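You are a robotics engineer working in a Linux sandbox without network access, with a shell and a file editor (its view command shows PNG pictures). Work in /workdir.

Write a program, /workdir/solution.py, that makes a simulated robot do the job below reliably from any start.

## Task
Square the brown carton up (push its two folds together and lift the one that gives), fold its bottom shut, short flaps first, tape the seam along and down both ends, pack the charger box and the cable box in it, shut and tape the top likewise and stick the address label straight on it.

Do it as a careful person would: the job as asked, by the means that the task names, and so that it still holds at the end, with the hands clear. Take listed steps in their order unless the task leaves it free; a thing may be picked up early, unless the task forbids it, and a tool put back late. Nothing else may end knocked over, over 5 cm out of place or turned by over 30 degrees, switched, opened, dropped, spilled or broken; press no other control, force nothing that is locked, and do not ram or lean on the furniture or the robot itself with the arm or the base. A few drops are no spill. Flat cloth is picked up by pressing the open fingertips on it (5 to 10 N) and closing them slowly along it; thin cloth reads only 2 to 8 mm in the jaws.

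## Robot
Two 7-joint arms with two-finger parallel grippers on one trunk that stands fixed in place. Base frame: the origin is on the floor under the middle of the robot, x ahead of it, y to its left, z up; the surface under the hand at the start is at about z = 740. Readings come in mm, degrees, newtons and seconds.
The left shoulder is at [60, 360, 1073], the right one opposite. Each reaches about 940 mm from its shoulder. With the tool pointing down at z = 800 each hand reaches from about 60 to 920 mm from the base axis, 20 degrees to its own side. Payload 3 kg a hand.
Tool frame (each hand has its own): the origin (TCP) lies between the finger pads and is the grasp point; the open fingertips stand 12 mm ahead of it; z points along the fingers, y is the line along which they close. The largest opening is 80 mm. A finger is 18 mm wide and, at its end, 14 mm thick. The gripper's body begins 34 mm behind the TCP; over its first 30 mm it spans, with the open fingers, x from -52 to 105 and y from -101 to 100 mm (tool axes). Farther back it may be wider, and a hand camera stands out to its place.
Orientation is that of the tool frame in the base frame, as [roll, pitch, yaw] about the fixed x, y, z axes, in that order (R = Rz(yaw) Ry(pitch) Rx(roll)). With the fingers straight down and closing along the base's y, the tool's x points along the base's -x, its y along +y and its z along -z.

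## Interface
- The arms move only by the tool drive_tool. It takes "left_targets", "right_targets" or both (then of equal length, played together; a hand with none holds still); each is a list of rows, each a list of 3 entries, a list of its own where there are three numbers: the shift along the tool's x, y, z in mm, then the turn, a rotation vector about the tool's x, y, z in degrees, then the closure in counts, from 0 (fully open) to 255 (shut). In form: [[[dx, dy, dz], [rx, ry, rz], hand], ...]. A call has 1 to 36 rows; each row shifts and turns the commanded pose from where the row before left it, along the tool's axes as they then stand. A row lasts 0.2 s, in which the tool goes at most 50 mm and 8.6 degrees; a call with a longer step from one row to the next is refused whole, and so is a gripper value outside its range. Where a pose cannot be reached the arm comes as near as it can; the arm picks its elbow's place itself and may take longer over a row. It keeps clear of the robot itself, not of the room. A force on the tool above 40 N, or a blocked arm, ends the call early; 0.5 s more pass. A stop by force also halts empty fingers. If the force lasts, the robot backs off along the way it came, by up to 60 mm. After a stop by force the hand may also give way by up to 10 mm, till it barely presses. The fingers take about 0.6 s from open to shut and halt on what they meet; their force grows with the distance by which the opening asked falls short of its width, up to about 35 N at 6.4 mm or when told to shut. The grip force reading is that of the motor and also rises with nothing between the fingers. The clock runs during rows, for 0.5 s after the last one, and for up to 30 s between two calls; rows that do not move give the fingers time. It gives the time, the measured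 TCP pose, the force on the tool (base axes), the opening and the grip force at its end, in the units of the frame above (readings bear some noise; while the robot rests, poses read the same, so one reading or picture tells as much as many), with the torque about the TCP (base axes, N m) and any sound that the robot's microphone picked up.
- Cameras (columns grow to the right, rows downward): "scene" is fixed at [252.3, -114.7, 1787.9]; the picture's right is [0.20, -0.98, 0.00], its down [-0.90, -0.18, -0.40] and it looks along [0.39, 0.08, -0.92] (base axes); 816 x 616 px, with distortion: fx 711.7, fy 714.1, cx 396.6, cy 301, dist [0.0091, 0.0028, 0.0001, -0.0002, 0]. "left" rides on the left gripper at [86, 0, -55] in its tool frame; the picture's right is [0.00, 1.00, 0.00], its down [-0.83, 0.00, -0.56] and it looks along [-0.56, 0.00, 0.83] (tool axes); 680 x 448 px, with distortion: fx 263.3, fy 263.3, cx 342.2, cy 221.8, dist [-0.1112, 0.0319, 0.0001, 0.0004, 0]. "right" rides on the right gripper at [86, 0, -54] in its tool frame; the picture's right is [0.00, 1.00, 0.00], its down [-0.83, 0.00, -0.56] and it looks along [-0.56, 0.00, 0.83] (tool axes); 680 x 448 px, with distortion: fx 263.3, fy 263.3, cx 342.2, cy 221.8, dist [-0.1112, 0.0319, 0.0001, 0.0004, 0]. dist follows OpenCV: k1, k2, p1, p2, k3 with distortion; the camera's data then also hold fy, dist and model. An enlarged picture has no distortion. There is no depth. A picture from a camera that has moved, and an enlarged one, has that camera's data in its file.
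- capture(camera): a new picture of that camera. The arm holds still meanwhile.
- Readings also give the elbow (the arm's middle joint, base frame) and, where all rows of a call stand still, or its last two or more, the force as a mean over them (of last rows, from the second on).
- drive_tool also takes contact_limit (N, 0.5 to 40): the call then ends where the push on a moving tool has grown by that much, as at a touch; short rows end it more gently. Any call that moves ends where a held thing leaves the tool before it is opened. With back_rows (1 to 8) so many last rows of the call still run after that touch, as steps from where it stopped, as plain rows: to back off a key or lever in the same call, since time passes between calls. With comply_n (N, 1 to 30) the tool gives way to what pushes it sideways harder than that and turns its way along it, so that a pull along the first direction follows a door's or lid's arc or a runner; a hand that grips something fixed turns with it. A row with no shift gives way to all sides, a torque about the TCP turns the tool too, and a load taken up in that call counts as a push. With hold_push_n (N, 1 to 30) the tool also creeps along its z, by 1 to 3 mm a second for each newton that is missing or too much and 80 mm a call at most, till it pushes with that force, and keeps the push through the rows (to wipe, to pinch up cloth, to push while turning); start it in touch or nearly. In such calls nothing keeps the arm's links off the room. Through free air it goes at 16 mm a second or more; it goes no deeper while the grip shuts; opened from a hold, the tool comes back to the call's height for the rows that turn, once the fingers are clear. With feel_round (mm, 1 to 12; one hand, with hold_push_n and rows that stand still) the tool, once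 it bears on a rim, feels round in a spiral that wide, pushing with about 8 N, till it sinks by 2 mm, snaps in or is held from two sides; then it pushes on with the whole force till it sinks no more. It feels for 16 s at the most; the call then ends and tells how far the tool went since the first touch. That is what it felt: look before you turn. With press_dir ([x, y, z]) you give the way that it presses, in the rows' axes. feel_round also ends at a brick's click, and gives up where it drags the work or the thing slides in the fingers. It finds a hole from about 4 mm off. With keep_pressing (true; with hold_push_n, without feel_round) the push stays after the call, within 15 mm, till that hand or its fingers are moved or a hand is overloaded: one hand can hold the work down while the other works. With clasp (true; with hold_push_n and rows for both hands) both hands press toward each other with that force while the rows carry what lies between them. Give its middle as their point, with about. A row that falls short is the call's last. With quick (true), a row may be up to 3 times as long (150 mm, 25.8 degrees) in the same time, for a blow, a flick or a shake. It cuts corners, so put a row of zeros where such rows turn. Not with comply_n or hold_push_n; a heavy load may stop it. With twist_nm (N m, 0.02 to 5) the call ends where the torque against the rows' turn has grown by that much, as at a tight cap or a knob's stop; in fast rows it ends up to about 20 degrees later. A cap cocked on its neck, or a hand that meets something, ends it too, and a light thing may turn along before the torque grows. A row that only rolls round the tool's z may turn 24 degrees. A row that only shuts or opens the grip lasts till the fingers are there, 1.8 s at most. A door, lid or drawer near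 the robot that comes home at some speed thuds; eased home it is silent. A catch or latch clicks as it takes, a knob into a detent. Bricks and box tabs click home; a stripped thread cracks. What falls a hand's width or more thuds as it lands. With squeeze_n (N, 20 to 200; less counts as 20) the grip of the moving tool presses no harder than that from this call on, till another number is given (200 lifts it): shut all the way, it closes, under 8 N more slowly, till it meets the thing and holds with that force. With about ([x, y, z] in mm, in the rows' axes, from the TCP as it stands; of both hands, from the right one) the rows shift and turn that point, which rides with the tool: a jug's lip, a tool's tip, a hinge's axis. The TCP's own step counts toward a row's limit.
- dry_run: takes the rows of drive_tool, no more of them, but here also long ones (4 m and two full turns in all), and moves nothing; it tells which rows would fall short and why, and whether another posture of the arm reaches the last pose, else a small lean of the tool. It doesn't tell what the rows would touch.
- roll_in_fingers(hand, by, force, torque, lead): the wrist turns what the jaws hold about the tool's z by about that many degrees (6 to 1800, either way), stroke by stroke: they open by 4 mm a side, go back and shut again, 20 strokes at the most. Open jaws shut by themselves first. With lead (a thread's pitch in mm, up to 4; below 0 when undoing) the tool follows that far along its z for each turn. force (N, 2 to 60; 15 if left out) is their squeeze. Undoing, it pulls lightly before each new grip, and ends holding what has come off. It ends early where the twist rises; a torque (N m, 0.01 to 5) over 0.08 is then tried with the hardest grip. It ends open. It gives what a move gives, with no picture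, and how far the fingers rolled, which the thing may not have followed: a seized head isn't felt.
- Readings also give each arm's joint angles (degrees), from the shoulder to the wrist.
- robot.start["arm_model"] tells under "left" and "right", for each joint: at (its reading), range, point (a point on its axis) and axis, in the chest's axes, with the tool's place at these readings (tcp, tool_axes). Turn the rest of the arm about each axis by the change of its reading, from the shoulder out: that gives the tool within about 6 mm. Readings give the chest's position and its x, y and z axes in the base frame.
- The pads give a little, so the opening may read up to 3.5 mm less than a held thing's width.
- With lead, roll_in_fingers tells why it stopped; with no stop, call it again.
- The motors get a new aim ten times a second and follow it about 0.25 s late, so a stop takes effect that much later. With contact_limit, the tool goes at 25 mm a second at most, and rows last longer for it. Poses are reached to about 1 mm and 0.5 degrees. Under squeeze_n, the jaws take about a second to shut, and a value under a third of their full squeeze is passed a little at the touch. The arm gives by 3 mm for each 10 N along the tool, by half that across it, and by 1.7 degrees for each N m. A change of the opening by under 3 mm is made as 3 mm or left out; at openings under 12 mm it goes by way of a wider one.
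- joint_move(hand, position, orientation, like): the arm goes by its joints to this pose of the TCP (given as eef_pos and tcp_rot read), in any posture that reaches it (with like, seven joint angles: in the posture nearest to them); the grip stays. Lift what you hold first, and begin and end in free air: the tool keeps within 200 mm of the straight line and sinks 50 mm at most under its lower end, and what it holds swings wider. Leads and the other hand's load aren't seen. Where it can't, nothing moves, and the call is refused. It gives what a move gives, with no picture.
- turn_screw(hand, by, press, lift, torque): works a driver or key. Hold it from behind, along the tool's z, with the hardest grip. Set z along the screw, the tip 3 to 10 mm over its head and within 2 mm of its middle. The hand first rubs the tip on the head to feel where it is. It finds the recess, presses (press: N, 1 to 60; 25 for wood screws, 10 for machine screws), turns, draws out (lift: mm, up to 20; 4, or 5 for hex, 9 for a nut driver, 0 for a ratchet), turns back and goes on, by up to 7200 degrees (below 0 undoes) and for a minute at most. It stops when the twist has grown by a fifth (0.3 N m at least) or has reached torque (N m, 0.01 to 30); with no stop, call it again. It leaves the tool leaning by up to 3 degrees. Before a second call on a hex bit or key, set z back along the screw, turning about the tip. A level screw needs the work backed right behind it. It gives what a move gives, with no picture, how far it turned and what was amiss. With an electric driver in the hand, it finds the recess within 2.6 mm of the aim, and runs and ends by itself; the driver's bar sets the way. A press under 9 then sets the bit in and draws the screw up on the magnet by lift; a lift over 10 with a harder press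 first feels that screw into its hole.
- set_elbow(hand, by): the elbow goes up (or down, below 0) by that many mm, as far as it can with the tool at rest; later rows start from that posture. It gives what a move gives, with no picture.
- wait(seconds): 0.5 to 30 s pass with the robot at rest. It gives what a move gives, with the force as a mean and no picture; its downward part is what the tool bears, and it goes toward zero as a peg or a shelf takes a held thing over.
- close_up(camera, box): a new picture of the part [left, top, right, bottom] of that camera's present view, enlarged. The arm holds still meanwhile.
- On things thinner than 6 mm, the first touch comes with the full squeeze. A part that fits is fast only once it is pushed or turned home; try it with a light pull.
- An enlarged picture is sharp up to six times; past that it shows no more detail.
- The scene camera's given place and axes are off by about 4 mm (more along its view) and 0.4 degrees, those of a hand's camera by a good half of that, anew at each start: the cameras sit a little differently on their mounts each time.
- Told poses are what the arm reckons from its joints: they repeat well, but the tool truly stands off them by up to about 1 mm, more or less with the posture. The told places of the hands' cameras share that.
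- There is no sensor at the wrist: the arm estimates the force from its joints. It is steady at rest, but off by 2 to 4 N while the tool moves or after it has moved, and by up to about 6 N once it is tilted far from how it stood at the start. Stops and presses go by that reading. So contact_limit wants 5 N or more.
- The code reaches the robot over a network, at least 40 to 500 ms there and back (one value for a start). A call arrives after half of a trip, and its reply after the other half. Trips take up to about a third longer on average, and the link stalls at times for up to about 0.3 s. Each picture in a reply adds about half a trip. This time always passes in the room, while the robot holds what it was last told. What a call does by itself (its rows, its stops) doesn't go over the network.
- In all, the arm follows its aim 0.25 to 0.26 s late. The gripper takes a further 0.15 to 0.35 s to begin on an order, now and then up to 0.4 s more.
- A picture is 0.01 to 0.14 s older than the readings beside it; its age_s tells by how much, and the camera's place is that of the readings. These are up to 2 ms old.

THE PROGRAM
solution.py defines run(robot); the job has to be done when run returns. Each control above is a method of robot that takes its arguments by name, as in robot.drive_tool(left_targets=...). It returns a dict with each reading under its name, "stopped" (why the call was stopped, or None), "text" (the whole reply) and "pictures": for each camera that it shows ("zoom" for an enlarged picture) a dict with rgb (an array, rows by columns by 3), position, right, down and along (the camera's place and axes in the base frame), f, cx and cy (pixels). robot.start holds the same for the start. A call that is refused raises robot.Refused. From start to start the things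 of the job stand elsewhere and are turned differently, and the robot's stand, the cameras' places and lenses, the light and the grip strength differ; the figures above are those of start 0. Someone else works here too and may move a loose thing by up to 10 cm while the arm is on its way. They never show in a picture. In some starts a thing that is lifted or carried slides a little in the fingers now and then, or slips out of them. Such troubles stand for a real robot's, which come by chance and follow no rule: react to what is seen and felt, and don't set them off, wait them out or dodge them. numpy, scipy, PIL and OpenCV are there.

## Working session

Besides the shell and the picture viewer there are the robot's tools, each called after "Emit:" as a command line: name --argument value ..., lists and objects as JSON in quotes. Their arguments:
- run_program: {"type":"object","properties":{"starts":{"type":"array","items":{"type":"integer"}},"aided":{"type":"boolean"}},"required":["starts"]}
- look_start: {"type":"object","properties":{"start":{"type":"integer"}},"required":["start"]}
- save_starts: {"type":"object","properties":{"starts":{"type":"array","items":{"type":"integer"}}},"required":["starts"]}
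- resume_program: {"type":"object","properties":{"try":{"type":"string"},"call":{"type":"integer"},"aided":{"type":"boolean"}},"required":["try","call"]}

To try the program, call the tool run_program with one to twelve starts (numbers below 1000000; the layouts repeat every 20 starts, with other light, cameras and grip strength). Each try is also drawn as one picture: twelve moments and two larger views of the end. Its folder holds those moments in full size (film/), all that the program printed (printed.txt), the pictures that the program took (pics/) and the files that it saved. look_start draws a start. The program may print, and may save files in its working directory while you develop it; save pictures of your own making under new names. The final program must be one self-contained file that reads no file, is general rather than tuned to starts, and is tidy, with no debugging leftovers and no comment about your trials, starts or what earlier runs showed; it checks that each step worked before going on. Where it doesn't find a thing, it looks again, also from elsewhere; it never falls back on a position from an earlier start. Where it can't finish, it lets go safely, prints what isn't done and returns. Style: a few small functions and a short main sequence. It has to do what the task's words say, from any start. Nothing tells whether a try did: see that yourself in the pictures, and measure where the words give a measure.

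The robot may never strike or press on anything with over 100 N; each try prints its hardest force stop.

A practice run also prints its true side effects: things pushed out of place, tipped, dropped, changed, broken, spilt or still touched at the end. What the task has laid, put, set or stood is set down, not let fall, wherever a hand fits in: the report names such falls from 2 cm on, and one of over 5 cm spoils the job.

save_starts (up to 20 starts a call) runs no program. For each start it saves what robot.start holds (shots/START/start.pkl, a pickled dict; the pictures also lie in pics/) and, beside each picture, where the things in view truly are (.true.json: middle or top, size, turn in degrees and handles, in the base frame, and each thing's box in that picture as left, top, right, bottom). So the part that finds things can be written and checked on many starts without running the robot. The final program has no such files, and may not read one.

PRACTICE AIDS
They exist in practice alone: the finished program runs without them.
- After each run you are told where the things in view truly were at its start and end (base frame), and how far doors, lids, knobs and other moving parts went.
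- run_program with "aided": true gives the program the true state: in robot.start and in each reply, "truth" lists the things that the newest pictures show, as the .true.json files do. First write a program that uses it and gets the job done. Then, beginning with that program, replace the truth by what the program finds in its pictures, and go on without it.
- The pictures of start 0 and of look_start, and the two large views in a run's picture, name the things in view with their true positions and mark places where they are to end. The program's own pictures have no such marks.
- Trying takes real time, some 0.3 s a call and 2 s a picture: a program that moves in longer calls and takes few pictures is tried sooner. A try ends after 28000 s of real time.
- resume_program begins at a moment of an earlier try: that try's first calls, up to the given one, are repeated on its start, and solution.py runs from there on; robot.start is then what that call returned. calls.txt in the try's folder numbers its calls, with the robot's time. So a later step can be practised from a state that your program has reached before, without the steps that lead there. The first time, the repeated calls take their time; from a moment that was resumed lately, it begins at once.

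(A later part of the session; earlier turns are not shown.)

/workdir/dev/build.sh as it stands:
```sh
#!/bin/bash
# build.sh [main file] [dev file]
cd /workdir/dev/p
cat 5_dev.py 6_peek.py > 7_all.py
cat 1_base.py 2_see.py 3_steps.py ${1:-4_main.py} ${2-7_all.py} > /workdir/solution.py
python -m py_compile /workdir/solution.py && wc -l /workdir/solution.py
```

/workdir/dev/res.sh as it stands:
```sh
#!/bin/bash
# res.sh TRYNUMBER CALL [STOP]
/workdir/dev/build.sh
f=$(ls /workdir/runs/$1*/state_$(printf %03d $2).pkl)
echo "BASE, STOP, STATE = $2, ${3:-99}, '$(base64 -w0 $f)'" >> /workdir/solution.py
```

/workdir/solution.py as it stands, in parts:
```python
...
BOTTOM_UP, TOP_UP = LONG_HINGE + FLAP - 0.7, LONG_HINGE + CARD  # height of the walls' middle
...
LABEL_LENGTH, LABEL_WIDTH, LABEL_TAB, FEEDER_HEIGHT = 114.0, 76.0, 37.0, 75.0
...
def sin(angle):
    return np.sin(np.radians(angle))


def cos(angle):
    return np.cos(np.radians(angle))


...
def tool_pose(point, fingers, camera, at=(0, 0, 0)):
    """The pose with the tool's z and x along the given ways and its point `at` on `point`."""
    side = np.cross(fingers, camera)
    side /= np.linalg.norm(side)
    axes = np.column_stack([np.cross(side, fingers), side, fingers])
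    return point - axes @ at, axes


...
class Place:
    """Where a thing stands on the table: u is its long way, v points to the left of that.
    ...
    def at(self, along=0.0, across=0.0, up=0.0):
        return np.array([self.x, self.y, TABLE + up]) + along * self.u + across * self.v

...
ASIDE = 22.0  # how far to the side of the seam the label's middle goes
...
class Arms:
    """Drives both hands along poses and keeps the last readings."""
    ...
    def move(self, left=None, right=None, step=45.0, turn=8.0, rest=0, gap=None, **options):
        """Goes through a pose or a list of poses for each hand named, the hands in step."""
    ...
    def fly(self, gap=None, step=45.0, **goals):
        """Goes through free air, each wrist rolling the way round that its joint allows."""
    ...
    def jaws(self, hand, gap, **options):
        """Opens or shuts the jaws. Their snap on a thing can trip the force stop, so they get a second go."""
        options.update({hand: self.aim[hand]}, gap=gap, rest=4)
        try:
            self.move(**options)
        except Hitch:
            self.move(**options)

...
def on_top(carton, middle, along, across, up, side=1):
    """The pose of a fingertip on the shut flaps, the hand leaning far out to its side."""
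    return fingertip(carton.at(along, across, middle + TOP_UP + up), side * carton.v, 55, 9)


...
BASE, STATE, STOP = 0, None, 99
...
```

```bash
cd /workdir/runs/076_start452; sed -n '/== 19/,$p' log.txt | cut -c1-200 | head -60; sed -n '/^def on_top/,/^def /p;/^def bear_down/,/^def /p' /workdir/dev/p/3_steps.py
```

```text
== 19 sticking the label on @386
#387 t849 look:1413 L[486,-32,1156] F[-1,1,1] T[0.0,-0.1,0.0] o0.0 g34 q[16,3,27,102,-2,75,44]
@388 t849 l shut 530,-32,-8 iou 0.95
#389 t854 slide_carton:1180 L[430,330,1120] F[0,-1,1] T[0.3,-0.1,0.0] o0.0 g34 q[3,-34,1,144,1,70,4]
#390 t857 slide_under:627 R[531,-34,969] F[1,1,-2] T[0.0,0.0,-0.0] o79.5 g0 q[7,13,29,120,-8,49,48]
#391 t858 slide_under:628 R[531,-33,904] F[1,-1,-2] T[0.3,-0.1,0.2] o79.5 g0 q[9,20,26,122,-13,41,52]
#392 t860 slide_under:630 R[530,-32,859] F[2,0,-2] T[0.3,0.1,0.0] o79.5 g0 q[9,25,26,122,-18,36,55]
#393 t862 bear_down:620 R[531,-32,857] F[0,-2,7] T[0.3,0.0,0.1] o79.5 g0 q[9,25,25,122,-18,36,55]
#394 t863 bear_down:620 R[531,-32,857] F[-1,-3,10] T[0.3,0.1,0.1] o79.5 g0 q[9,25,25,122,-18,36,55]
  bear right -> 5.49
#395 t866 slide_under:632 R[491,-130,857] F[-4,2,7] T[-0.0,-0.1,-0.1] o79.5 g0 q[-1,14,27,140,-14,29,38]
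#396 t867 slide_under:633 R[491,-130,968] F[2,0,-3] T[0.2,0.1,0.0] o79.5 g0 q[-3,-2,31,138,2,44,27]
#397 t869 slide_carton:1182 R[430,-379,1119] F[0,1,-2] T[0.2,-0.1,-0.1] o79.5 g0 q[-13,-34,8,144,5,70,-8]
#398 t872 look:1413 L[430,-129,1155] F[1,-1,2] T[0.2,0.1,-0.0] o0.0 g34 q[21,10,36,96,-8,75,58]
@399 t872 l shut 492,-129,-4 iou 0.95
#400 t875 look:1413 L[490,-129,1019] F[-2,0,0] T[0.1,-0.3,-0.0] o0.0 g34 q[22,22,32,100,-16,60,59]
@401 t875 l label NONE
#402 t878 lay_label:1292 L[430,330,1120] F[0,-1,0] T[0.2,-0.1,0.0] o0.0 g33 q[-2,-34,5,144,3,70,2]
#403 t881 lay_label:1293 R[557,-208,951] F[0,-2,1] T[0.4,-0.3,0.2] o0.0 g17 q[12,8,-9,134,73,60,-136]
#404 t885 lay_label:1294 R[558,-194,866] F[0,-3,-1] T[0.6,-0.2,0.2] o0.0 g17 q[12,20,-7,132,81,57,-146]
#405 t886 lay_label:1295 R[558,-193,859] F[0,-1,6] T[0.6,-0.2,0.4] o0.0 g17 q[12,21,-6,131,82,57,-147]
#406 t889 lay_label:1296 L[458,22,1170] F[-1,1,2] T[-0.1,-0.1,0.0] o0.0 g34 q[8,-8,30,112,4,75,37]
?408 confirm lay_label shut 148221 145768 ratio 1.02
#409 t891 look:1413 L[755,37,982] F[0,1,1] T[0.1,0.1,0.0] o0.0 g34 q[11,38,19,82,-25,49,40]
@410 t891 l label 797,36,0 iou 0.99
#411 t895 pick_label:1274 L[732,35,971] F[1,0,3] T[0.0,0.5,0.2] o80.1 g0 q[10,32,17,100,-67,25,-11]
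#412 t897 pick_label:1275 L[731,35,870] F[0,1,2] T[-0.0,0.4,0.2] o80.1 g0 q[16,42,10,96,-79,20,2]
#413 t899 pick_label:1276 L[756,36,841] F[0,1,2] T[-0.1,0.2,0.2] o80.1 g0 q[16,48,10,89,-79,20,1]
?414 confirm pick_label label 17786 11558 ratio 1.54
#415 t902 pick_label:1278 L[759,36,845] F[4,1,9] T[0.1,0.1,0.2] o0.3 g44 q[16,48,9,89,-80,20,2]
#416 t905 pick_label:1279 L[706,35,1010] F[2,2,0] T[-0.0,0.3,0.2] o0.3 g44 q[9,24,20,106,-62,26,-14]
#417 t907 lay_label:1299 L[478,-106,999] F[1,1,3] T[-0.0,0.5,0.3] o0.3 g44 q[28,12,25,123,-80,38,21]
#418 t909 lay_label:1300 L[478,-106,939] F[1,2,3] T[-0.1,0.5,0.2] o0.3 g44 q[30,19,23,122,-89,39,30]
#419 t912 lay_label:1301 L[460,-105,881] F[2,5,13] T[0.0,0.0,0.2] o0.3 g43 q[25,25,27,121,-69,33,12]
#420 t915 lay_label:1302 R[540,-137,858] F[0,-1,7] T[0.2,-0.0,0.2] o0.0 g17 q[15,20,-2,133,88,52,-147]
#421 t918 lay_label:1303 L[459,-106,882] F[0,2,0] T[-0.2,0.2,0.1] o14.3 g0 q[25,25,27,121,-69,33,13]
#422 t921 lay_label:1304 L[421,-102,879] F[2,2,2] T[-0.1,0.4,0.2] o14.3 g0 q[26,22,28,126,-69,32,15]
#423 t922 lay_label:1305 L[422,-102,935] F[0,0,0] T[0.0,0.2,0.1] o14.3 g0 q[23,15,32,127,-58,34,6]
#424 t924 lay_label:1306 R[549,-307,1010] F[0,-1,2] T[0.3,0.0,0.2] o0.0 g16 q[3,1,-14,134,60,70,-132]
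#425 t928 lay_label:1307 R[430,-380,1119] F[1,-1,-2] T[0.3,-0.1,-0.0] o0.0 g17 q[-14,-34,10,144,6,70,-8]
#426 t931 stick_label:1323 L[537,-111,900] F[-2,0,2] T[0.1,-0.2,-0.0] o36.1 g0 q[23,35,25,98,-18,51,51]
#427 t939 stick_label:1324 L[448,-104,869] F[-1,1,0] T[0.0,-0.0,-0.0] o36.1 g0 q[24,29,27,115,-19,41,58]
#428 t940 stick_label:1325 L[448,-104,1010] F[-1,1,1] T[0.0,-0.2,0.0] o36.1 g0 q[20,15,32,111,-9,57,52]
#429 t942 look:1413 L[431,-129,1155] F[1,0,0] T[0.1,0.0,0.0] o36.1 g0 q[23,10,33,96,-8,75,58]
@430 t942 l shut 490,-129,-4 iou 0.83
#431 t944 look:1413 L[489,-130,1021] F[-1,2,1] T[-0.1,-0.2,0.1] o36.1 g0 q[21,22,32,100,-16,60,59]
@432 t944 l label 535,-72,-89 iou 0.98
#433 t948 stick_label:1328 L[430,329,1121] F[1,-1,1] T[0.2,0.1,-0.1] o36.1 g0 q[0,-34,4,144,3,70,2]
HITCH ['stick_label:1330'] the label does not lie straight on the carton
#435 t950 back_off:280 L[429,329,1131] F[0,0,1] T[0.2,-0.0,0.0] o36.1 g0 q[0,-34,4,142,2,71,2]
#436 t951 withdraw:273 L[430,330,1121] F[-1,-1,1] T[0.2,-0.1,0.0] o36.1 g0 q[0,-34,4,144,2,70,2]
#437 t953 back_off:278 R[430,-380,1119] F[1,0,-1] T[0.1,0.0,0.1] o19.9 g0 q[-14,-34,10,144,6,70,-8]
#438 t954 back_off:280 R[430,-379,1130] F[1,0,0] T[0.3,-0.0,0.0] o19.9 g0 q[-14,-34,10,142,6,72,-8]
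#439 t954 withdraw:273 R[430,-379,1119] F[0,0,-3] T[0.2,-0.2,0.0] o19.9 g0 q[-14,-34,10,144,6,70,-8]
#440 t957 look:1413 L[430,-129,1155] F[0,0,-1] T[0.1,-0.0,0.1] o36.1 g0 q[17,11,40,95,-10,75,59]
@441 t957 l shut 491,-129,-4 iou 0.83
#442 t960 look:1413 L[490,-129,1019] F[1,-1,2] T[0.1,0.1,-0.0] o36.1 g0 q[17,24,37,100,-19,61,60]
@443 t960 l label 535,-73,-89 iou 0.98
#444 t965 lay_label:1292 L[430,329,1120] F[-1,1,2] T[0.0,-0.1,-0.0] o36.1 g0 q[-5,-34,8,144,5,70,0]
#445 t968 lay_label:1293 R[556,-208,951] F[-2,-1,1] T[0.4,-0.1,0.1] o0.0 g10 q[10,8,-7,134,73,60,-136]
def bear_down(arms, hand, force, free=0.0):
    """Lowers a hand in small steps till it presses with about that force, and tells by how much."""
    depth = 0.0
    while arms.lift(hand) - free < force - 3:
        step = min(4, 0.28 * (force + free - arms.lift(hand)))
        depth += step
        if depth > 28:
            raise Hitch('there is nothing to press on')
        arms.move(rest=2, **{hand: shifted(arms.aim[hand], -step * Z)})
    return depth


def slide_under(arms, hand, gap, start, *path):
def on_top(carton, middle, along, across, up, side=1):
    """The pose of a fingertip on the shut flaps, the hand leaning far out to its side."""
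    return fingertip(carton.at(along, across, middle + TOP_UP + up), side * carton.v, 55, 9)


def fold_long_flaps(arms, seen, middle):
```

```bash
cd /workdir/dev; cat p/2_see.py
```

```text
# ---------------------------------------------------------------- seeing

FINGER_ROW = 282  # below this row a hand's camera sees its own fingers
# For each kind of thing: its colour, the height to aim at, the distance and slant to look from.
KINDS = {'flat': ('card', 8, 470, 19), 'tube': ('card', 90, 470, 36), 'open': ('card', 50, 440, 19),
         'shut': ('card', 40, 400, 19), 'gun': ('red', 40, 370, 19), 'label': ('white', 75, 240, 19),
         'charger': ('blue', 25, 280, 19), 'cable': ('orange', 20, 280, 19)}
SHAPES = {'tube': [(90,), (50,), (10,)], 'gun': [(0,), (180,)],
          **dict.fromkeys(BOXES, [(0,), (90,), ON_END])}


def block(along, across, up):
    return np.array(list(itertools.product(along, across, up)), float)


def box_size(name, box):
    length, width, height = BOXES[name]
    if box.shape == ON_END:
        return height, width, length
    return (length, height, width) if box.tipped() else (length, width, height)


def outline(kind, place, middle):
    """The convex parts of a thing, each as its corners (along, across, up)."""
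    length, width, span, shape = HALF_LENGTH + CARD, HALF_WIDTH + CARD, LONG_HINGE + FLAP, place.shape
    if kind == 'flat':
        return [block((-170, 170), (-span + 1, span - 1), (0, 8))]
    if kind == 'tube':
        base = block((-length, length), (-span + 1, span - 1), [0])
        return [np.r_[base, base + [2 * HALF_WIDTH * cos(shape[0]), 0, 2 * width * sin(shape[0])]]]
    if kind == 'shut':
        return [block((-length, length), (-width, width), (0, middle + TOP_UP))]
    if kind == 'open':
        parts = [block((-length, length), (-width, width), (0, middle + SHORT_HINGE))]
        for angle, out, half, side, up in ((shape[0], Y, HALF_WIDTH, X * (HALF_LENGTH - CARD), LONG_HINGE),
                                           (shape[1], X, HALF_LENGTH, Y * (HALF_WIDTH - CARD), SHORT_HINGE)):
            parts += [np.array([on_flap(way * half + (middle + up) * Z + end * side, way, angle, radius, off)
                                for end, radius, off in block((-1, 1), (0, FLAP), (0, CARD))])
                      for way in (out, -out)]
        return parts
    if kind == 'gun':
        ring = np.array([heading(angle) for angle in range(0, 360, 12)])
        handle = ring[:, [2, 0, 1]] * [0, 11.3, 18] + [0, -16, 29]
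        hub = 35.5 * ring + [36, 8.5, 53]
        if place.tipped():
            return [part * [1, -1, 1] for part in (np.r_[handle - [149, 0, 5], handle - 26 * X], hub)]
        return [np.r_[handle - 152 * X, handle - 26 * X], hub]
    if kind == 'label':
        return [block((-LABEL_LENGTH / 2, LABEL_LENGTH / 2), (-LABEL_WIDTH / 2, LABEL_WIDTH / 2),
                      [middle + FEEDER_HEIGHT])]
    length, width, height = box_size(kind, place)
    return [block((-length / 2, length / 2), (-width / 2, width / 2), (middle, middle + height))]


class View:
    """A picture from a hand's camera, freed of distortion, with its colours told from the table's.

    Unless the table's tone is given, it is taken from the picture, and the part with the fingers is left out.
    """

    def __init__(self, picture, offset=0.0, tone=None):
        self.lens = np.array([[picture['f'], 0, picture['cx']], [0, picture['fy'], picture['cy']], [0, 0, 1]])
        self.eye = picture['position'] + offset
        self.axes = np.column_stack([picture['right'], picture['down'], picture['along']])
        rgb = cv2.undistort(picture['rgb'], self.lens, picture['dist'])[:None if tone else FINGER_ROW]
        r, g, b = cv2.split(np.log(cv2.GaussianBlur(rgb.astype(np.float32), (0, 0), 0.7) + 4))
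        table = b - r >= min(0.2, np.percentile(b - r, 90))
        self.tone = tone or [np.median(part[table]) for part in (r - g, b - g, g)]
        red, blue, light = (part - level for part, level in zip((r - g, b - g, g), self.tone))
        self.light, self.red = light, red
        clipped = rgb[..., 0] > 220
        self.masks = {'table': np.hypot(red, blue) < 0.13,
                      'card': (blue < -0.42) & (red < 0.76),
                      'red': (red > 0.62) & (red + 0.8 * blue > 0.42),
                      'orange': ((red > 0.6) | clipped & (blue < -0.64)) & (red + 0.8 * blue < 0.42),
                      'blue': blue - red > 0.3,
                      'dull blue': blue - red > 0.2,
                      'white': (light > 0.3) & (blue < -0.08) & (blue > -0.4),
                      'dull white': (light > 0.05) & (blue < -0.08) & (blue > -0.4)}

    def pixels(self, points):
        seen = (points - self.eye) @ self.axes @ self.lens.T
        return seen[..., :2] / np.maximum(seen[..., 2:], 1)

    def point(self, pixel, up):
        ray = self.axes @ np.linalg.solve(self.lens, [*pixel, 1])
        return self.eye + ray * (TABLE + up - self.eye[2]) / ray[2]

    def draw(self, place, parts):
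        canvas = np.zeros(self.light.shape, np.uint8)
        for part in parts:
            corners = self.pixels(place.at() + part @ np.array([place.u, place.v, Z]))
            hull = cv2.convexHull(np.round(16 * corners).astype(np.int32))
            cv2.fillConvexPoly(canvas, hull, 255, cv2.LINE_AA, 4)
        return canvas

    def silhouette(self, kind, place, middle):
        drawn = self.draw(place, outline(kind, place, middle))
        if kind == 'gun' and place.tipped():  # its grey side plate then lies on top
            return cv2.subtract(drawn, self.draw(place, [block((-39, 75), (-22, 32), [55])]))
        return drawn

    def sample(self, image, points):
        spots = self.pixels(points).astype(np.float32)
        return cv2.remap(image, spots, None, cv2.INTER_LINEAR, borderMode=cv2.BORDER_REPLICATE)

    def blobs(self, colour, join=True):
        """The largest patches of a colour, their holes filled; the gun's two red ones are joined."""
        mask = self.masks[colour].astype(np.uint8)
        solid = cv2.morphologyEx(mask, cv2.MORPH_OPEN, np.ones((3, 3)))
        if colour in ('blue', 'dull blue', 'orange'):  # takes in the thin, pale rims round the print
            solid = (self.red > 0.5 if colour == 'orange' else mask) & cv2.dilate(solid, np.ones((11, 11)))
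        if colour == 'card':
            solid = cv2.dilate(solid, cv2.getStructuringElement(cv2.MORPH_CROSS, (3, 3)))
        mask = cv2.morphologyEx(solid, cv2.MORPH_CLOSE, np.ones((5, 5)))
        contours = cv2.findContours(mask, cv2.RETR_EXTERNAL, cv2.CHAIN_APPROX_SIMPLE)[0]
        contours = sorted((c for c in contours if cv2.contourArea(c) > 150), key=cv2.contourArea, reverse=True)[:6]
        if colour not in ('card', 'red'):
            contours = [cv2.convexHull(contour) for contour in contours]
        blobs = [cv2.drawContours(np.zeros_like(mask), [contour], -1, 255, cv2.FILLED) for contour in contours]
        return [blobs[0] | blobs[1]] if colour == 'red' and join and len(blobs) > 1 else blobs

    def centre(self, patch, up):
        sums = cv2.moments(patch)
        return self.point(np.array([sums['m10'], sums['m01']]) / max(sums['m00'], 1), up)[:2]

    def support(self, kind, place, middle):
        """How many more pixels within the thing's outline at this place have its colour than the table's."""
        drawn = self.silhouette(kind, place, middle) > 127
        return self.masks[KINDS[kind][0]][drawn].sum() - self.masks['table'][drawn].sum()

    def has_inside(self, name, box, carton, floor):
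        """Whether a good part of a box shows within the walls of the open carton."""
        length, width, height = box_size(name, box)
        inside, lid = (self.draw(carton, [block((-a, a), (-b, b), [floor + height])]) > 127
                       for a, b in ((HALF_LENGTH, HALF_WIDTH), (width / 2, length / 2)))
        return (inside & self.masks[KINDS[name][0]] & (self.light > -1.1)).sum() > 0.35 * lid.sum()

    def find(self, kind, guess=Place(0, 0, 0), middle=0.0):
        """The place where the thing's outline best covers a patch of its colour, or None."""
        colour, up = KINDS[kind][:2]
        period = 360 if kind == 'gun' else 180

        def drawn(numbers):
            return self.silhouette(kind, Place(*numbers), middle)

        def misfit(numbers, blob):
            difference = cv2.blur(cv2.subtract(drawn(numbers), blob, dtype=cv2.CV_32F), (7, 7))
            return cv2.norm(difference, cv2.NORM_L2SQR) / cv2.norm(blob, cv2.NORM_L2SQR)

        def centred(spot, *angles):
            numbers = np.r_[spot, angles]
            for _ in range(3):
                numbers[:2] += np.clip(spot - self.centre(drawn(numbers), up + middle), -80, 80)
            return numbers

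        def refined(numbers, blob, sizes):
            free, fixed = np.split(numbers, [5 if colour == 'card' else 3])
            for size in sizes:
                free = minimize(lambda trial: misfit(np.r_[trial, fixed], blob), free, method='Nelder-Mead', options={
                    'initial_simplex': free + size * np.eye(len(free) + 1, len(free)),
                    'xatol': size / 20, 'fatol': 1, 'maxfev': 200}).x
            return misfit(np.r_[free, fixed], blob), (*free, *fixed)

        fits, blobs = [], self.blobs(colour) + (self.blobs('dull ' + colour) if colour in ('white', 'blue') else [])
        if kind == 'shut':  # the label may cut a notch into the patch
            blobs += [cv2.fillConvexPoly(blob.copy(), cv2.convexHull(cv2.findNonZero(blob)), 255) for blob in blobs]
        if colour in ('white', 'orange'):  # a piece of floor or tape may look right where the picture cuts it
            blobs = [blob for blob in blobs if blob.sum() == blob[1:-1, 1:-1].sum()]
        if colour == 'orange':  # and so may the tape that is drawn on the board at the back
            blobs = [blob for blob in blobs if self.centre(blob, up) @ [1, -0.2] < 830]
        shapes = SHAPES.get(kind, [guess.shape])
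        if kind == 'open':
            shapes += [(angle, guess.shape[1]) for angle in (-40, 5, 55) if abs(angle - guess.shape[0]) > 25]
        for blob, shape in itertools.product(blobs, shapes):
            spot = self.centre(blob, up + middle)
            starts = [centred(spot, guess.yaw + wrap(turn, period), *shape) for turn in range(0, period, 12)]
            costs = [misfit(start, blob) for start in starts]
            likely = {0, *np.argsort(costs)[:6 if kind == 'gun' else 1]}
            fits += [(*refined(starts[i], blob, (20, 6)), blob) for i in likely if costs[i] < 1]
        least, numbers, blob = min(fits, key=lambda fit: fit[0], default=(1, (), None))
        if least > 0.3:
            return None
        if colour == 'card':  # the tape roll may adjoin the patch
            blob = blob & cv2.dilate(drawn(numbers), np.ones((19, 19)))
        least, numbers = refined(numbers, blob, (4, 2))
        if least > 0.1:
            return None
        if kind == 'flat':
            return self.by_slits(Place(*numbers))
        return Place(*numbers) if kind in ('tube', 'gun') else Place(*numbers).facing(guess.yaw)

    def gun_on_edge(self):
        """The place of the roll of a gun that does not lie flat, u pointing away from the handle, or None."""
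        for tape, red in itertools.product(self.blobs('orange'), self.blobs('red', join=False)):
            if np.any(red & cv2.dilate(tape, np.ones((31, 31)))) and (red & tape).sum() < red.sum() / 2:
                handle = self.centre(red, 35)
                way = self.centre(tape, 95) - handle
                way /= np.hypot(*way)
                back = min((self.point(pixel, 75)[:2] - handle) @ way for pixel in np.argwhere(tape.T)[::5])
                return Place(*(handle + way * (back + 62)), np.degrees(np.arctan2(way[1], way[0])), *ON_EDGE)
        return None

    def by_slits(self, flat):
        """Turns the flat carton's u to the fold that gives: the dark slits between the flaps lie off the other way."""
        def light(slit):
            points = block(np.arange(-8, 9) + slit, np.r_[-112:-58:3, 60:114:3], [8]) @ [flat.u, flat.v, Z]
            return self.sample(self.light, (flat.at() + points).reshape(17, -1, 3)).mean(axis=1)

        return Place(flat.x, flat.y, flat.yaw + (0 if np.ptp(light(-30)) > np.ptp(light(30)) else 180))


def view_pose(hand, point, distance, slant=19, side=0):
    """A pose from which the hand's camera sees the point: from the robot, or turned to its own side."""
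    lean = max(slant - 19, np.interp(reach(hand, point), [620, 820], [0, 18]))
    ahead = heading(-HANDS[hand] * side)
    eye = point + distance * (Z * cos(lean + 19) - ahead * sin(lean + 19))
    return tool_pose(eye, ahead * sin(lean) - Z * cos(lean), -ahead, CAMERA)


def snap(arms, hand, close=False):
    picture = arms.robot.capture(camera=hand)['pictures'][hand]
    view = View(picture, arms.pose(hand)[1] @ arms.camera_offset[hand], arms.table_tone[hand] if close else None)
    arms.table_tone[hand] = view.tone
    return view


def look(arms, hand, kind, guess, middle=0.0, farther=0.0, side=0):
    _, up, distance, slant = KINDS[kind]
    with suppress(OutOfReach):
        arms.fly(**{hand: view_pose(hand, guess.at(up=up + middle), distance + farther, slant, side)})
    view = snap(arms, hand)
    return view.find(kind, guess, middle) or (view.gun_on_edge() if kind == 'gun' else None)


def locate(arms, hand, kind, guess, middle=0.0):
    """Finds a thing from close above; if it is not where it was, looks from farther off and from elsewhere."""
    farther = max(540 - KINDS[kind][2], 100)
    wider = [(guess, farther, 0), (guess, farther, 70)]
    wider += [(Place(x, y * HANDS[hand], guess.yaw, *guess.shape), farther, 0)
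              for x, y in ((480, 300), (700, 300), (580, 0))]
    for near, slew in zip(range(45, 96, 10), (0, 0, 0, 35, 0, 60)):
        found = look(arms, hand, kind, guess, middle, side=slew)
        close = found and found.distance(guess) < near
        while wider and not found:
            spot, farther, side = wider.pop(0)
            found = look(arms, hand, kind, spot, middle, farther, side)
        if not found:
            break
        guess = found
        if close:
            return guess
    raise Hitch(f'nothing of the kind "{kind}" is to be seen')


def confirm(arms, hands, kind, place, middle=0.0):
    """Makes sure, with the hands at a thing, that no other place nearby agrees better with what they see."""
    views = [snap(arms, hand, close=True) for hand in hands]
    nearby = [place.moved(far * heading(way)) for far in (30, 60, 90) for way in range(0, 360, 30)]
    here, *elsewhere = (sum(view.support(kind, spot, middle) for view in views) for spot in [place] + nearby)
    if here <= (0.9 if KINDS[kind][0] == 'card' else 0.7) * max(0, *elsewhere):
        raise Hitch(f'the "{kind}" thing is no longer where it was')


def survey(arms, seen):
    """Finds all five things roughly, with both hands' cameras."""
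    found = {}
    for x, left, right in ((640, 110, -400), (740, 220, -300), (520, 30, -480)):
        arms.fly(left=view_pose('left', np.array([x, left, TABLE]), 540),
                 right=view_pose('right', np.array([x, right, TABLE]), 540))
        views = {hand: snap(arms, hand) for hand in HANDS}
        for kind in ('flat', 'gun', 'label', 'charger', 'cable'):
            for hand in ('right', 'left') if kind in ('flat', 'gun') else HANDS:
                found[kind] = found.get(kind) or views[hand].find(kind)
        if all(found.values()):
            seen.update(found, carton=found['flat'], label=found['label'].facing(0))
            return arms.home('right')
    raise Hitch('not found: ' + ', '.join(kind for kind in found if not found[kind]))


def calibrate(arms, hand, flat):
    """Learns how the camera sits on its mount: its error turns with the hand, the carton stays."""
    places, turns = [], []
    for side in (100, 0):
        places.append(look(arms, hand, 'flat', flat, side=side))
        turns.append(arms.pose(hand)[1][:2, :2])
    if all(places):
        offset = np.linalg.solve(turns[0] - turns[1], (places[1].at() - places[0].at())[:2])
        if np.linalg.norm(offset) < 10:
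            arms.camera_offset[hand][:2] += offset


def handle_angle(arms):
    """How far the held gun's handle has swung up toward the camera, judged by how wide it looks."""
    picture = arms.robot.capture(camera='right')['pictures']['right']
    band = picture['rgb'][70:90, int(picture['cx'])::-1].astype(float)  # the half with the table behind it
    half = np.cumprod(band[..., 0] > 1.5 * band[..., 1:].max(axis=2), axis=1).sum(axis=1).mean()
    return np.degrees(np.arctan(0.64 - 0.145 * picture['f'] / max(half, 1)))


def tape_gaps(arms, carton, middle):
    """Looks from both ends, and counts how many of 20 spots on the seam and the end walls show no tape."""
    top, end, gaps = middle + TOP_UP, HALF_LENGTH + CARD, 0
    for way in (-1, 1):
        eye = carton.at(way * (end + 115), 0, top + 170)
        arms.fly(left=tool_pose(eye, -Z, way * X, CAMERA))
        view = snap(arms, 'left')
        spots = [(along, top) for along in range(5, 96, 15)] + [(end, top - down) for down in (16, 24, 32)]
        left, strip, right = view.sample(view.red, np.array(
            [[carton.at(way * along, across, up) for along, up in spots] for across in (48, 0, -48)]))
        gaps += np.sum(strip - (left + right) / 2 < 0.09)
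    return gaps
```

```bash
cd /workdir/dev; cat > p/x_label.py <<'EOF'


def run(robot):
    import base64
    arms = Arms(robot)
    first, seen, aim, gap, arms.camera_offset, extra = pickle.loads(base64.b64decode(STATE))
    arms.table_tone = extra['tone']
    carton = Place(491.66, -128.62, -4.37)
    arms.gap = {'left': 0, 'right': 0}
    def lay(along, up, slope):
        fingers = carton.u * cos(slope) - Z * sin(slope)
        edge = carton.at(along - LABEL_LENGTH / 2, ASIDE, 2 * TOP_UP + up)
        return tool_pose(edge - 32 * fingers, fingers, carton.v)
    def pin(*spots):
        return [on_top(carton, TOP_UP, *spot, -1) for spot in spots]
    arms.aim['right'] = pin((70, -55, -4))[0]
    from PIL import Image
    def pics(name):
        for cam, box in (('scene', [300, 250, 520, 420]), ('right', None), ('left', None)):
            r = robot.close_up(camera=cam, box=box) if box else robot.capture(camera=cam)
            Image.fromarray(list(r['pictures'].values())[0]['rgb']).save(f'x_{name}_{cam}.png')
            for t in r.get('truth') or []:
                if t.get('name') == 'address label': print(name, cam, t.get('centre'), t.get('yaw'), t.get('tilt'))
    arms.fly(left=lay(66, 130, 42), step=30)
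    arms.move(left=lay(66, 70, 42), step=20, rest=2)
    arms.move(left=[lay(64, 55, 44), lay(48, 30, 55), lay(38, 0, 62)], step=5, rest=2)
    pics('1')
    arms.move(right=pin((70, -55, 9), (48, 0, 9), (48, 0, -5)), step=12, rest=1)
    pics('2')
    arms.jaws('left', 14)
    pics('3')
    arms.move(left=[lay(14, 3, 62), lay(0, 3, 62)], step=4)
    pics('4')
    arms.move(left=lay(0, 60, 62))
    pics('5')
    arms.move(right=pin((48, 0, 9), (48, -40, 25), (70, -170, 150)))
    pics('6')
EOF
./res.sh 076_start452 386; cat p/x_label.py >> /workdir/solution.py; sed -i 's/^BASE, STOP, STATE = 386/BASE, STOP, STATE = 416/' /workdir/solution.py; python -m py_compile /workdir/solution.py; sed -n 416,420p /workdir/runs/076_start452/calls.txt | cut -c1-200
```

```text
1459 /workdir/solution.py
416 904.6 s drive_tool
417 907.2 s drive_tool
418 908.7 s drive_tool
419 912.5 s drive_tool
420 915.1 s drive_tool
```

Emit:
resume_program --try "076_start452" --call 416 --aided true

```text
start 452: the program ran to its end; ended at 931 s after 26 calls; force stops 0; side effects: none; picture: runs/077_start452/film.png
truly, at the start (base frame, mm): brown carton middle [549.0, -236.0, 742.0], turned 140.0 degrees; charger box middle [635.0, -15.0, 758.0], turned -5.0 degrees; brown carton inside top [577.0, -202.0, 813.0], turned 140.0 degrees; cable box middle [591.0, 129.0, 753.0], turned 128.0 degrees; address label middle [798.0, 36.0, 815.0], turned -90.0 degrees; brown carton left top flap middle [519.0, -319.0, 748.0], turned to 0.0 degrees (shut 90.0, open 0.0); brown carton left wall middle [572.0, -255.0, 748.0], turned to 2.0 degrees (shut 90.0, open 0.0); brown carton front top flap middle [493.0, -302.0, 742.0], turned to 0.0 degrees (shut 90.0, open 0.0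); brown carton left bottom flap middle [625.0, -192.0, 748.0], turned to 0.0 degrees (shut 90.0, open 0.0); brown carton back top flap middle [386.0, -212.0, 751.0], turned to 0.0 degrees (shut 90.0, open 0.0); brown carton back wall middle [441.0, -146.0, 751.0], turned to 178.0 degrees (shut 90.0, open 0.0); brown carton front bottom flap middle [604.0, -170.0, 742.0], turned to 0.0 degrees (shut 90.0, open 0.0); brown carton back bottom flap middle [497.0, -80.0, 751.0], turned to 0.0 degrees (shut 90.0, open 0.0); brown carton right bottom flap middle [471.0, -64.0, 744.0], turned to -0.0 degrees (shut 90.0, open 0.0); red tape gun middle [528.0, -566.0, 769.0], turned 17.0 degrees; label feeder middle [824.0, 36.0, 777.0], turned -90.0 degrees
truly, at the end (base frame, mm): brown carton middle [494.0, -56.0, 792.0], turned -5.0 degrees; address label middle [503.0, -108.0, 845.0], turned -94.0 degrees; brown carton left top flap middle [424.0, -122.0, 839.0], turned to 90.0 degrees (shut 90.0, open 0.0); brown carton front top flap middle [491.0, -92.0, 843.0], turned to 90.3 degrees (shut 90.0, open 0.0); brown carton back top flap middle [488.0, -164.0, 843.0], turned to 90.3 degrees (shut 90.0, open 0.0); brown carton left wall middle [388.0, -119.0, 792.0], turned to 88.7 degrees (shut 90.0, open 0.0); brown carton right top flap middle [556.0, -134.0, 839.0], turned to 90.0 degrees (shut 90.0, open 0.0); brown carton back wall middle [485.0, -200.0, 792.0], turned to 91.3 degrees (shut 90.0, open 0.0); brown carton back bottom flap middle [488.0, -164.0, 742.0], turned to 90.0 degrees (shut 90.0, open 0.0); brown carton right wall middle [591.0, -137.0, 792.0], turned to 88.7 degrees (shut 90.0, open 0.0); red tape gun middle [537.0, -562.0, 769.0], turned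 17.0 degrees; leaflet middle [896.0, -295.0, 873.0], turned -101.0 degrees
truly, parts that move: brown carton left top flap turns from 90 (shut) to 0 (open) degrees: 0 at the start, -23.9 to 154 on the way, 90 at the end; brown carton left wall turns from 90 (shut) to 0 (open) degrees: 2 at the start, 2 to 135 on the way, 88.7 at the end; brown carton front top flap turns from 90 (shut) to 0 (open) degrees: 0 at the start, -57.6 to 90.4 on the way, 90.3 at the end; brown carton left bottom flap turns from 90 (shut) to 0 (open) degrees: 0 at the start, 0 to 154.1 on the way, 89.7 at the end; brown carton back top flap turns from 90 (shut) to 0 (open) degrees: 0 at the start, -56 to 90.5 on the way, 90.3 at the end; brown carton back wall turns from 90 (shut) to 0 (open) degrees: 178 at the start, 45 to 178 on the way, 91.3 at the end; brown carton front bottom flap turns from 90 (shut) to 0 (open) degrees: 0 at the start, -58 to 90.4 on the way, 90 at the end; brown carton back bottom flap turns from 90 (shut) to 0 (open) degrees: 0 at the start, -58.2 to 90.5 on the way, 90 at the end
1 scene [512.0, -109.0, 861.0] -94.0 1
1 right [512.0, -109.0, 861.0] -94.0 1
1 left [512.0, -109.0, 861.0] -94.0 1
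2 scene [512.0, -109.0, 861.0] -94.0 1
2 right [512.0, -109.0, 861.0] -94.0 1
2 left [512.0, -109.0, 861.0] -94.0 1
3 scene [509.0, -108.0, 859.0] -94.0 0
3 right [509.0, -108.0, 859.0] -94.0 0
3 left [509.0, -108.0, 859.0] -94.0 0
4 scene [503.0, -108.0, 845.0] -94.0 0
4 right [503.0, -108.0, 845.0] -94.0 0
4 left [503.0, -108.0, 845.0] -94.0 0
5 scene [503.0, -108.0, 845.0] -94.0 0
5 right [503.0, -108.0, 845.0] -94.0 0
5 left [503.0, -108.0, 845.0] -94.0 0
6 scene [503.0, -108.0, 845.0] -94.0 0
6 right [503.0, -108.0, 845.0] -94.0 0
6 left [503.0, -108.0, 845.0] -94.0 0
```

```bash
cd /workdir/runs/077_start452; python - <<'EOF'
from PIL import Image
W=Image.new('RGB',(3*620,6*400))
for i in range(6):
    for j,c in enumerate(('scene','right','left')):
        im=Image.open(f'x_{i+1}_{c}.png'); im.thumbnail((620,400)); W.paste(im,(j*620,i*400))
W.crop((0,0,1860,1200)).save('/workdir/pics/m.png'); W.crop((0,1200,1860,2400)).save('/workdir/pics/m2.png')
EOF
```

```text
(no output)
```

View /workdir/pics/m.png

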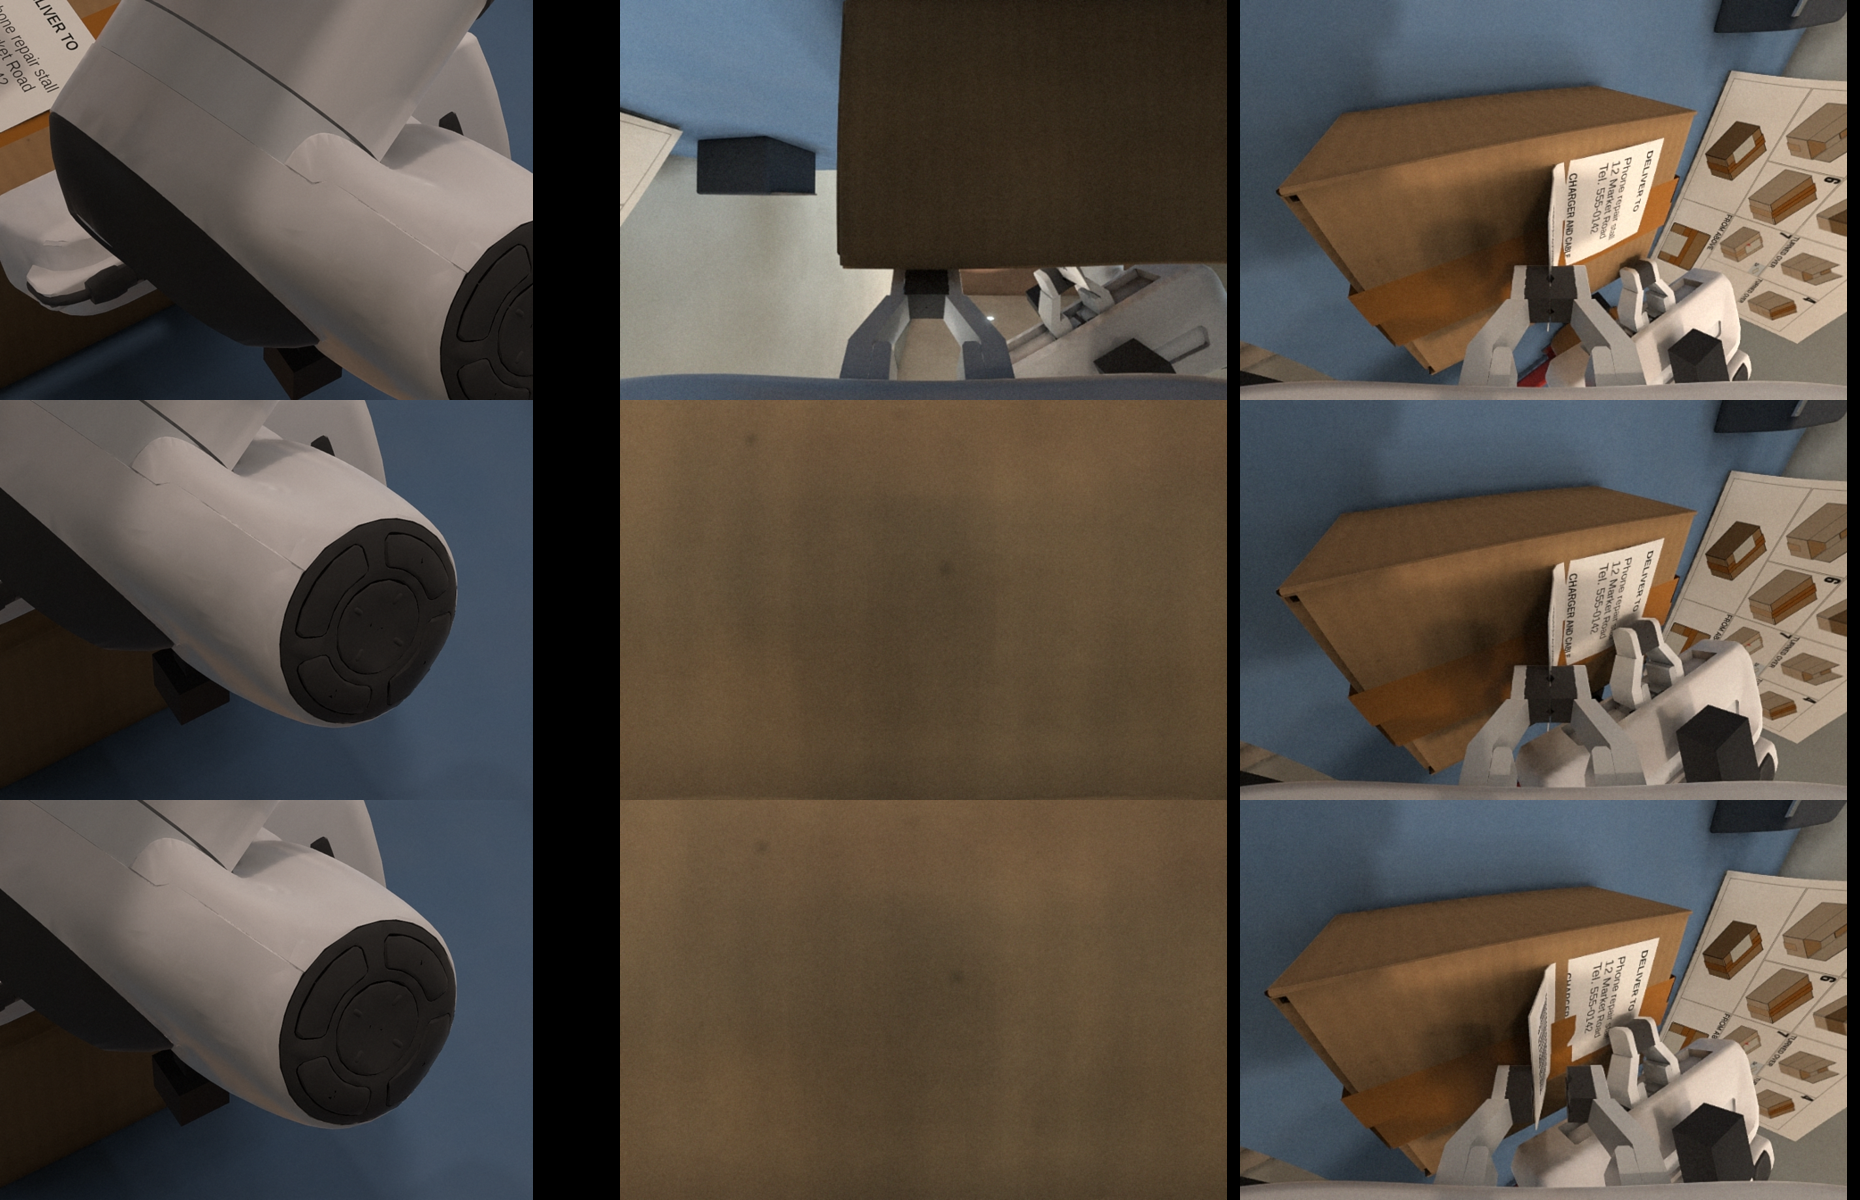

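View /workdir/pics/m2.png

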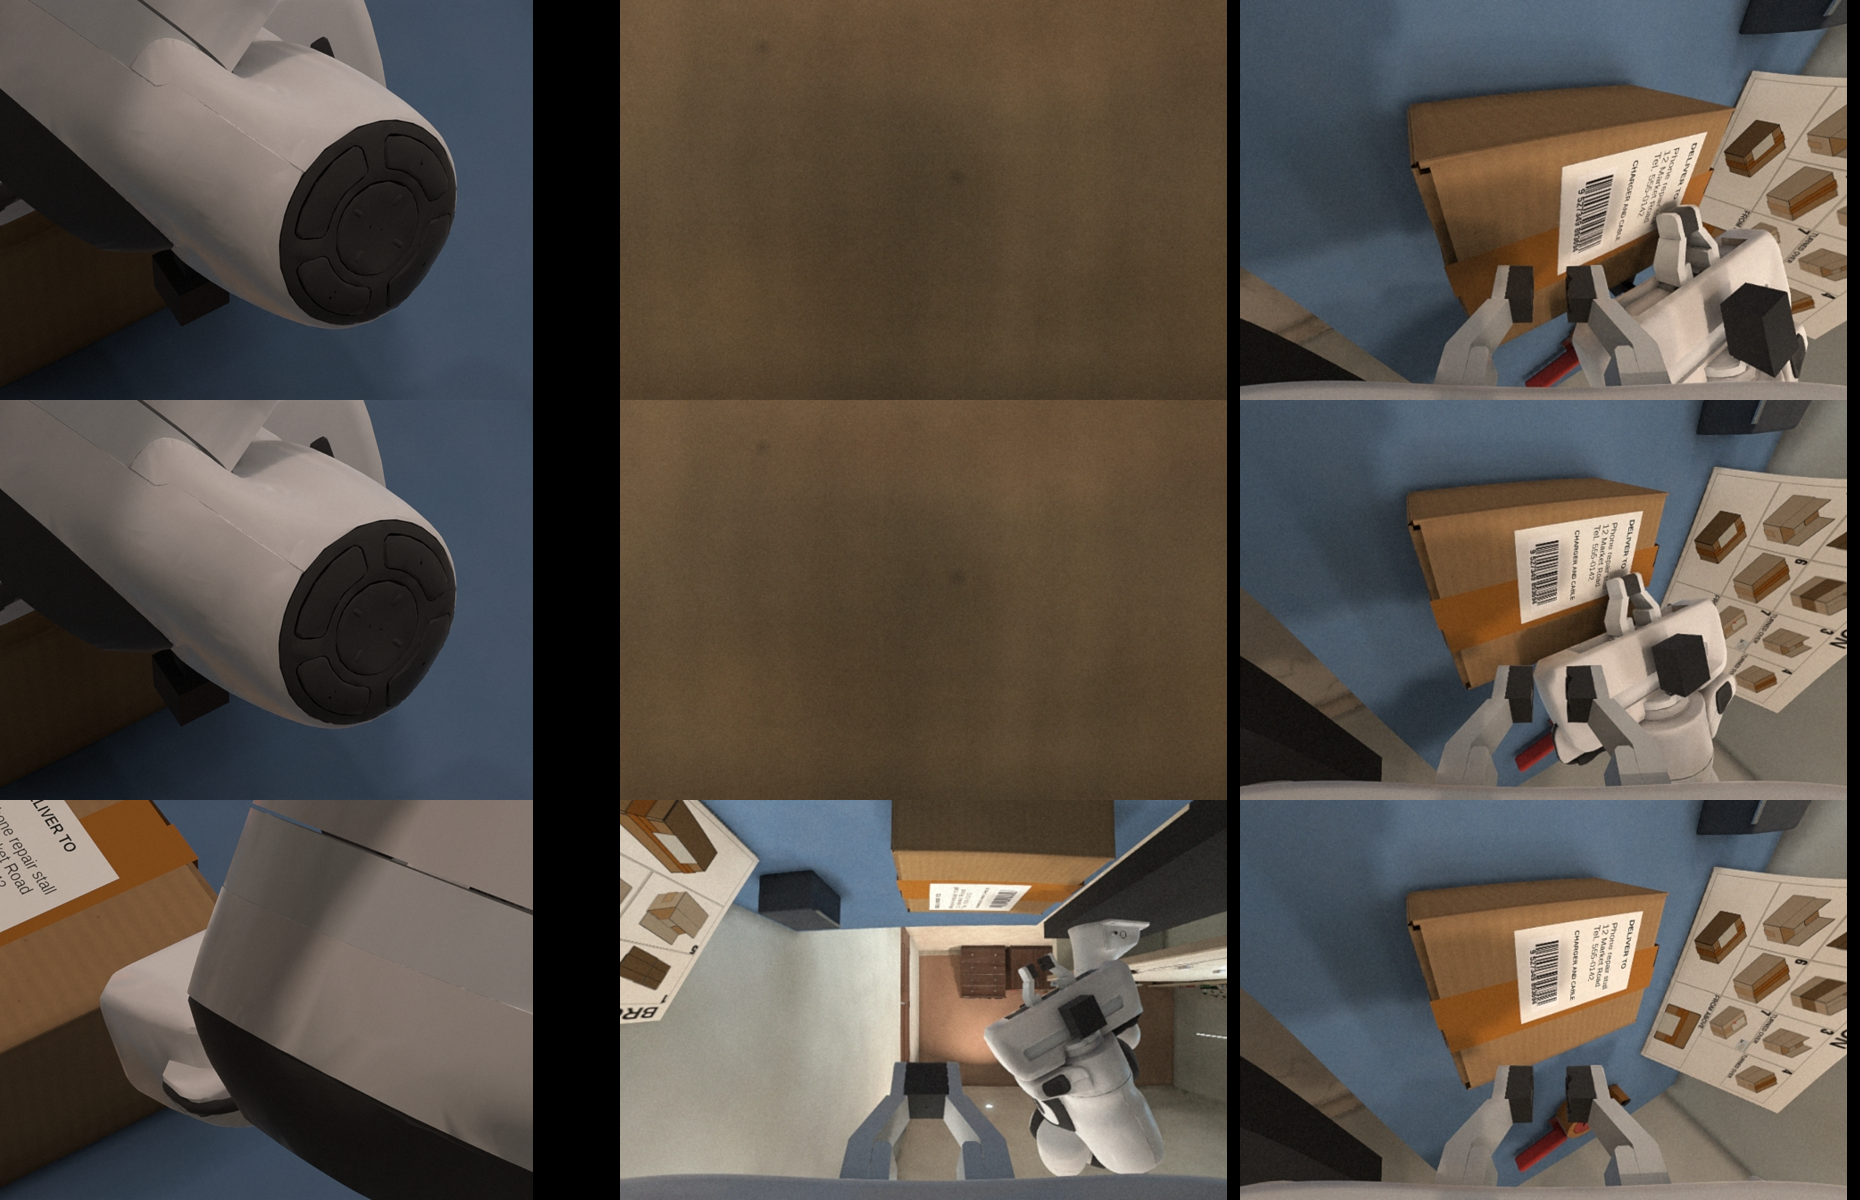

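```bash
cd /workdir/dev; sed -i "s/^    pics('[1-4]')$//" p/x_label.py; sed -i "s/('scene', \[300, 250, 520, 420\]), ('right', None), ('left', None)/('left', None),/" p/x_label.py; cat > xl.sh <<'EOF'
./res.sh 076_start452 386; cat p/x_label.py >> /workdir/solution.py; sed -i 's/^BASE, STOP, STATE = 386/BASE, STOP, STATE = 416/' /workdir/solution.py; python -m py_compile /workdir/solution.py
EOF
bash xl.sh; tail -22 p/x_label.py; cat /workdir/runs/077_start452/log.txt | cut -c1-150
```

```text
1459 /workdir/solution.py
    arms.aim['right'] = pin((70, -55, -4))[0]
    from PIL import Image
    def pics(name):
        for cam, box in (('left', None),):
            r = robot.close_up(camera=cam, box=box) if box else robot.capture(camera=cam)
            Image.fromarray(list(r['pictures'].values())[0]['rgb']).save(f'x_{name}_{cam}.png')
            for t in r.get('truth') or []:
                if t.get('name') == 'address label': print(name, cam, t.get('centre'), t.get('yaw'), t.get('tilt'))
    arms.fly(left=lay(66, 130, 42), step=30)
    arms.move(left=lay(66, 70, 42), step=20, rest=2)
    arms.move(left=[lay(64, 55, 44), lay(48, 30, 55), lay(38, 0, 62)], step=5, rest=2)

    arms.move(right=pin((70, -55, 9), (48, 0, 9), (48, 0, -5)), step=12, rest=1)

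    arms.jaws('left', 14)

    arms.move(left=[lay(14, 3, 62), lay(0, 3, 62)], step=4)

    arms.move(left=lay(0, 60, 62))
    pics('5')
    arms.move(right=pin((48, 0, 9), (48, -40, 25), (70, -170, 150)))
    pics('6')
#417 t907 run:1484 L[479,-106,998] F[2,1,4] T[0.0,0.5,0.2] o0.3 g44 q[28,12,25,123,-80,39,21]
   truth brown carton [496.0, -57.0, 792.0] -5.0 {'tilt': 90}
   truth charger box [491.0, -118.0, 761.0] 175.0 {'tilt': 0}
   truth cable box [490.0, -114.0, 792.0] -4.0 {'tilt': 0}
   truth address label [518.0, -109.0, 951.0] -94.0 {'tilt': 54}
#418 t908 run:1485 L[479,-106,938] F[2,1,4] T[-0.0,0.6,0.2] o0.3 g44 q[30,19,23,122,-90,39,30]
   truth address label [518.0, -109.0, 891.0] -94.0 {'tilt': 53}
#419 t912 run:1486 L[461,-105,881] F[3,3,14] T[0.0,-0.1,0.2] o0.3 g44 q[25,25,27,121,-70,32,12]
   truth address label [512.0, -109.0, 861.0] -94.0 {'tilt': 1}
#423 t916 run:1488 R[540,-136,860] F[0,-2,13] T[0.6,-0.1,0.0] o0.0 g17 q[15,20,-2,133,88,52,-147]
#427 t920 run:1490 L[462,-104,882] F[0,2,1] T[0.0,0.1,0.1] o14.3 g0 q[25,25,26,121,-70,33,13]
#431 t924 run:1492 L[422,-101,878] F[0,0,3] T[0.1,0.2,0.1] o14.3 g0 q[26,22,28,126,-69,32,15]
   truth address label [503.0, -108.0, 845.0] -94.0 {'tilt': 0}
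#435 t926 run:1494 L[422,-101,935] F[0,-1,2] T[0.1,0.2,0.1] o14.3 g0 q[23,15,32,127,-58,34,6]
#439 t930 run:1496 R[549,-307,1011] F[-1,-2,0] T[0.4,-0.2,0.2] o0.0 g17 q[3,1,-14,134,60,70,-131]
   truth red tape gun [537.0, -562.0, 769.0] 17.0 {'tilt': 0}
```

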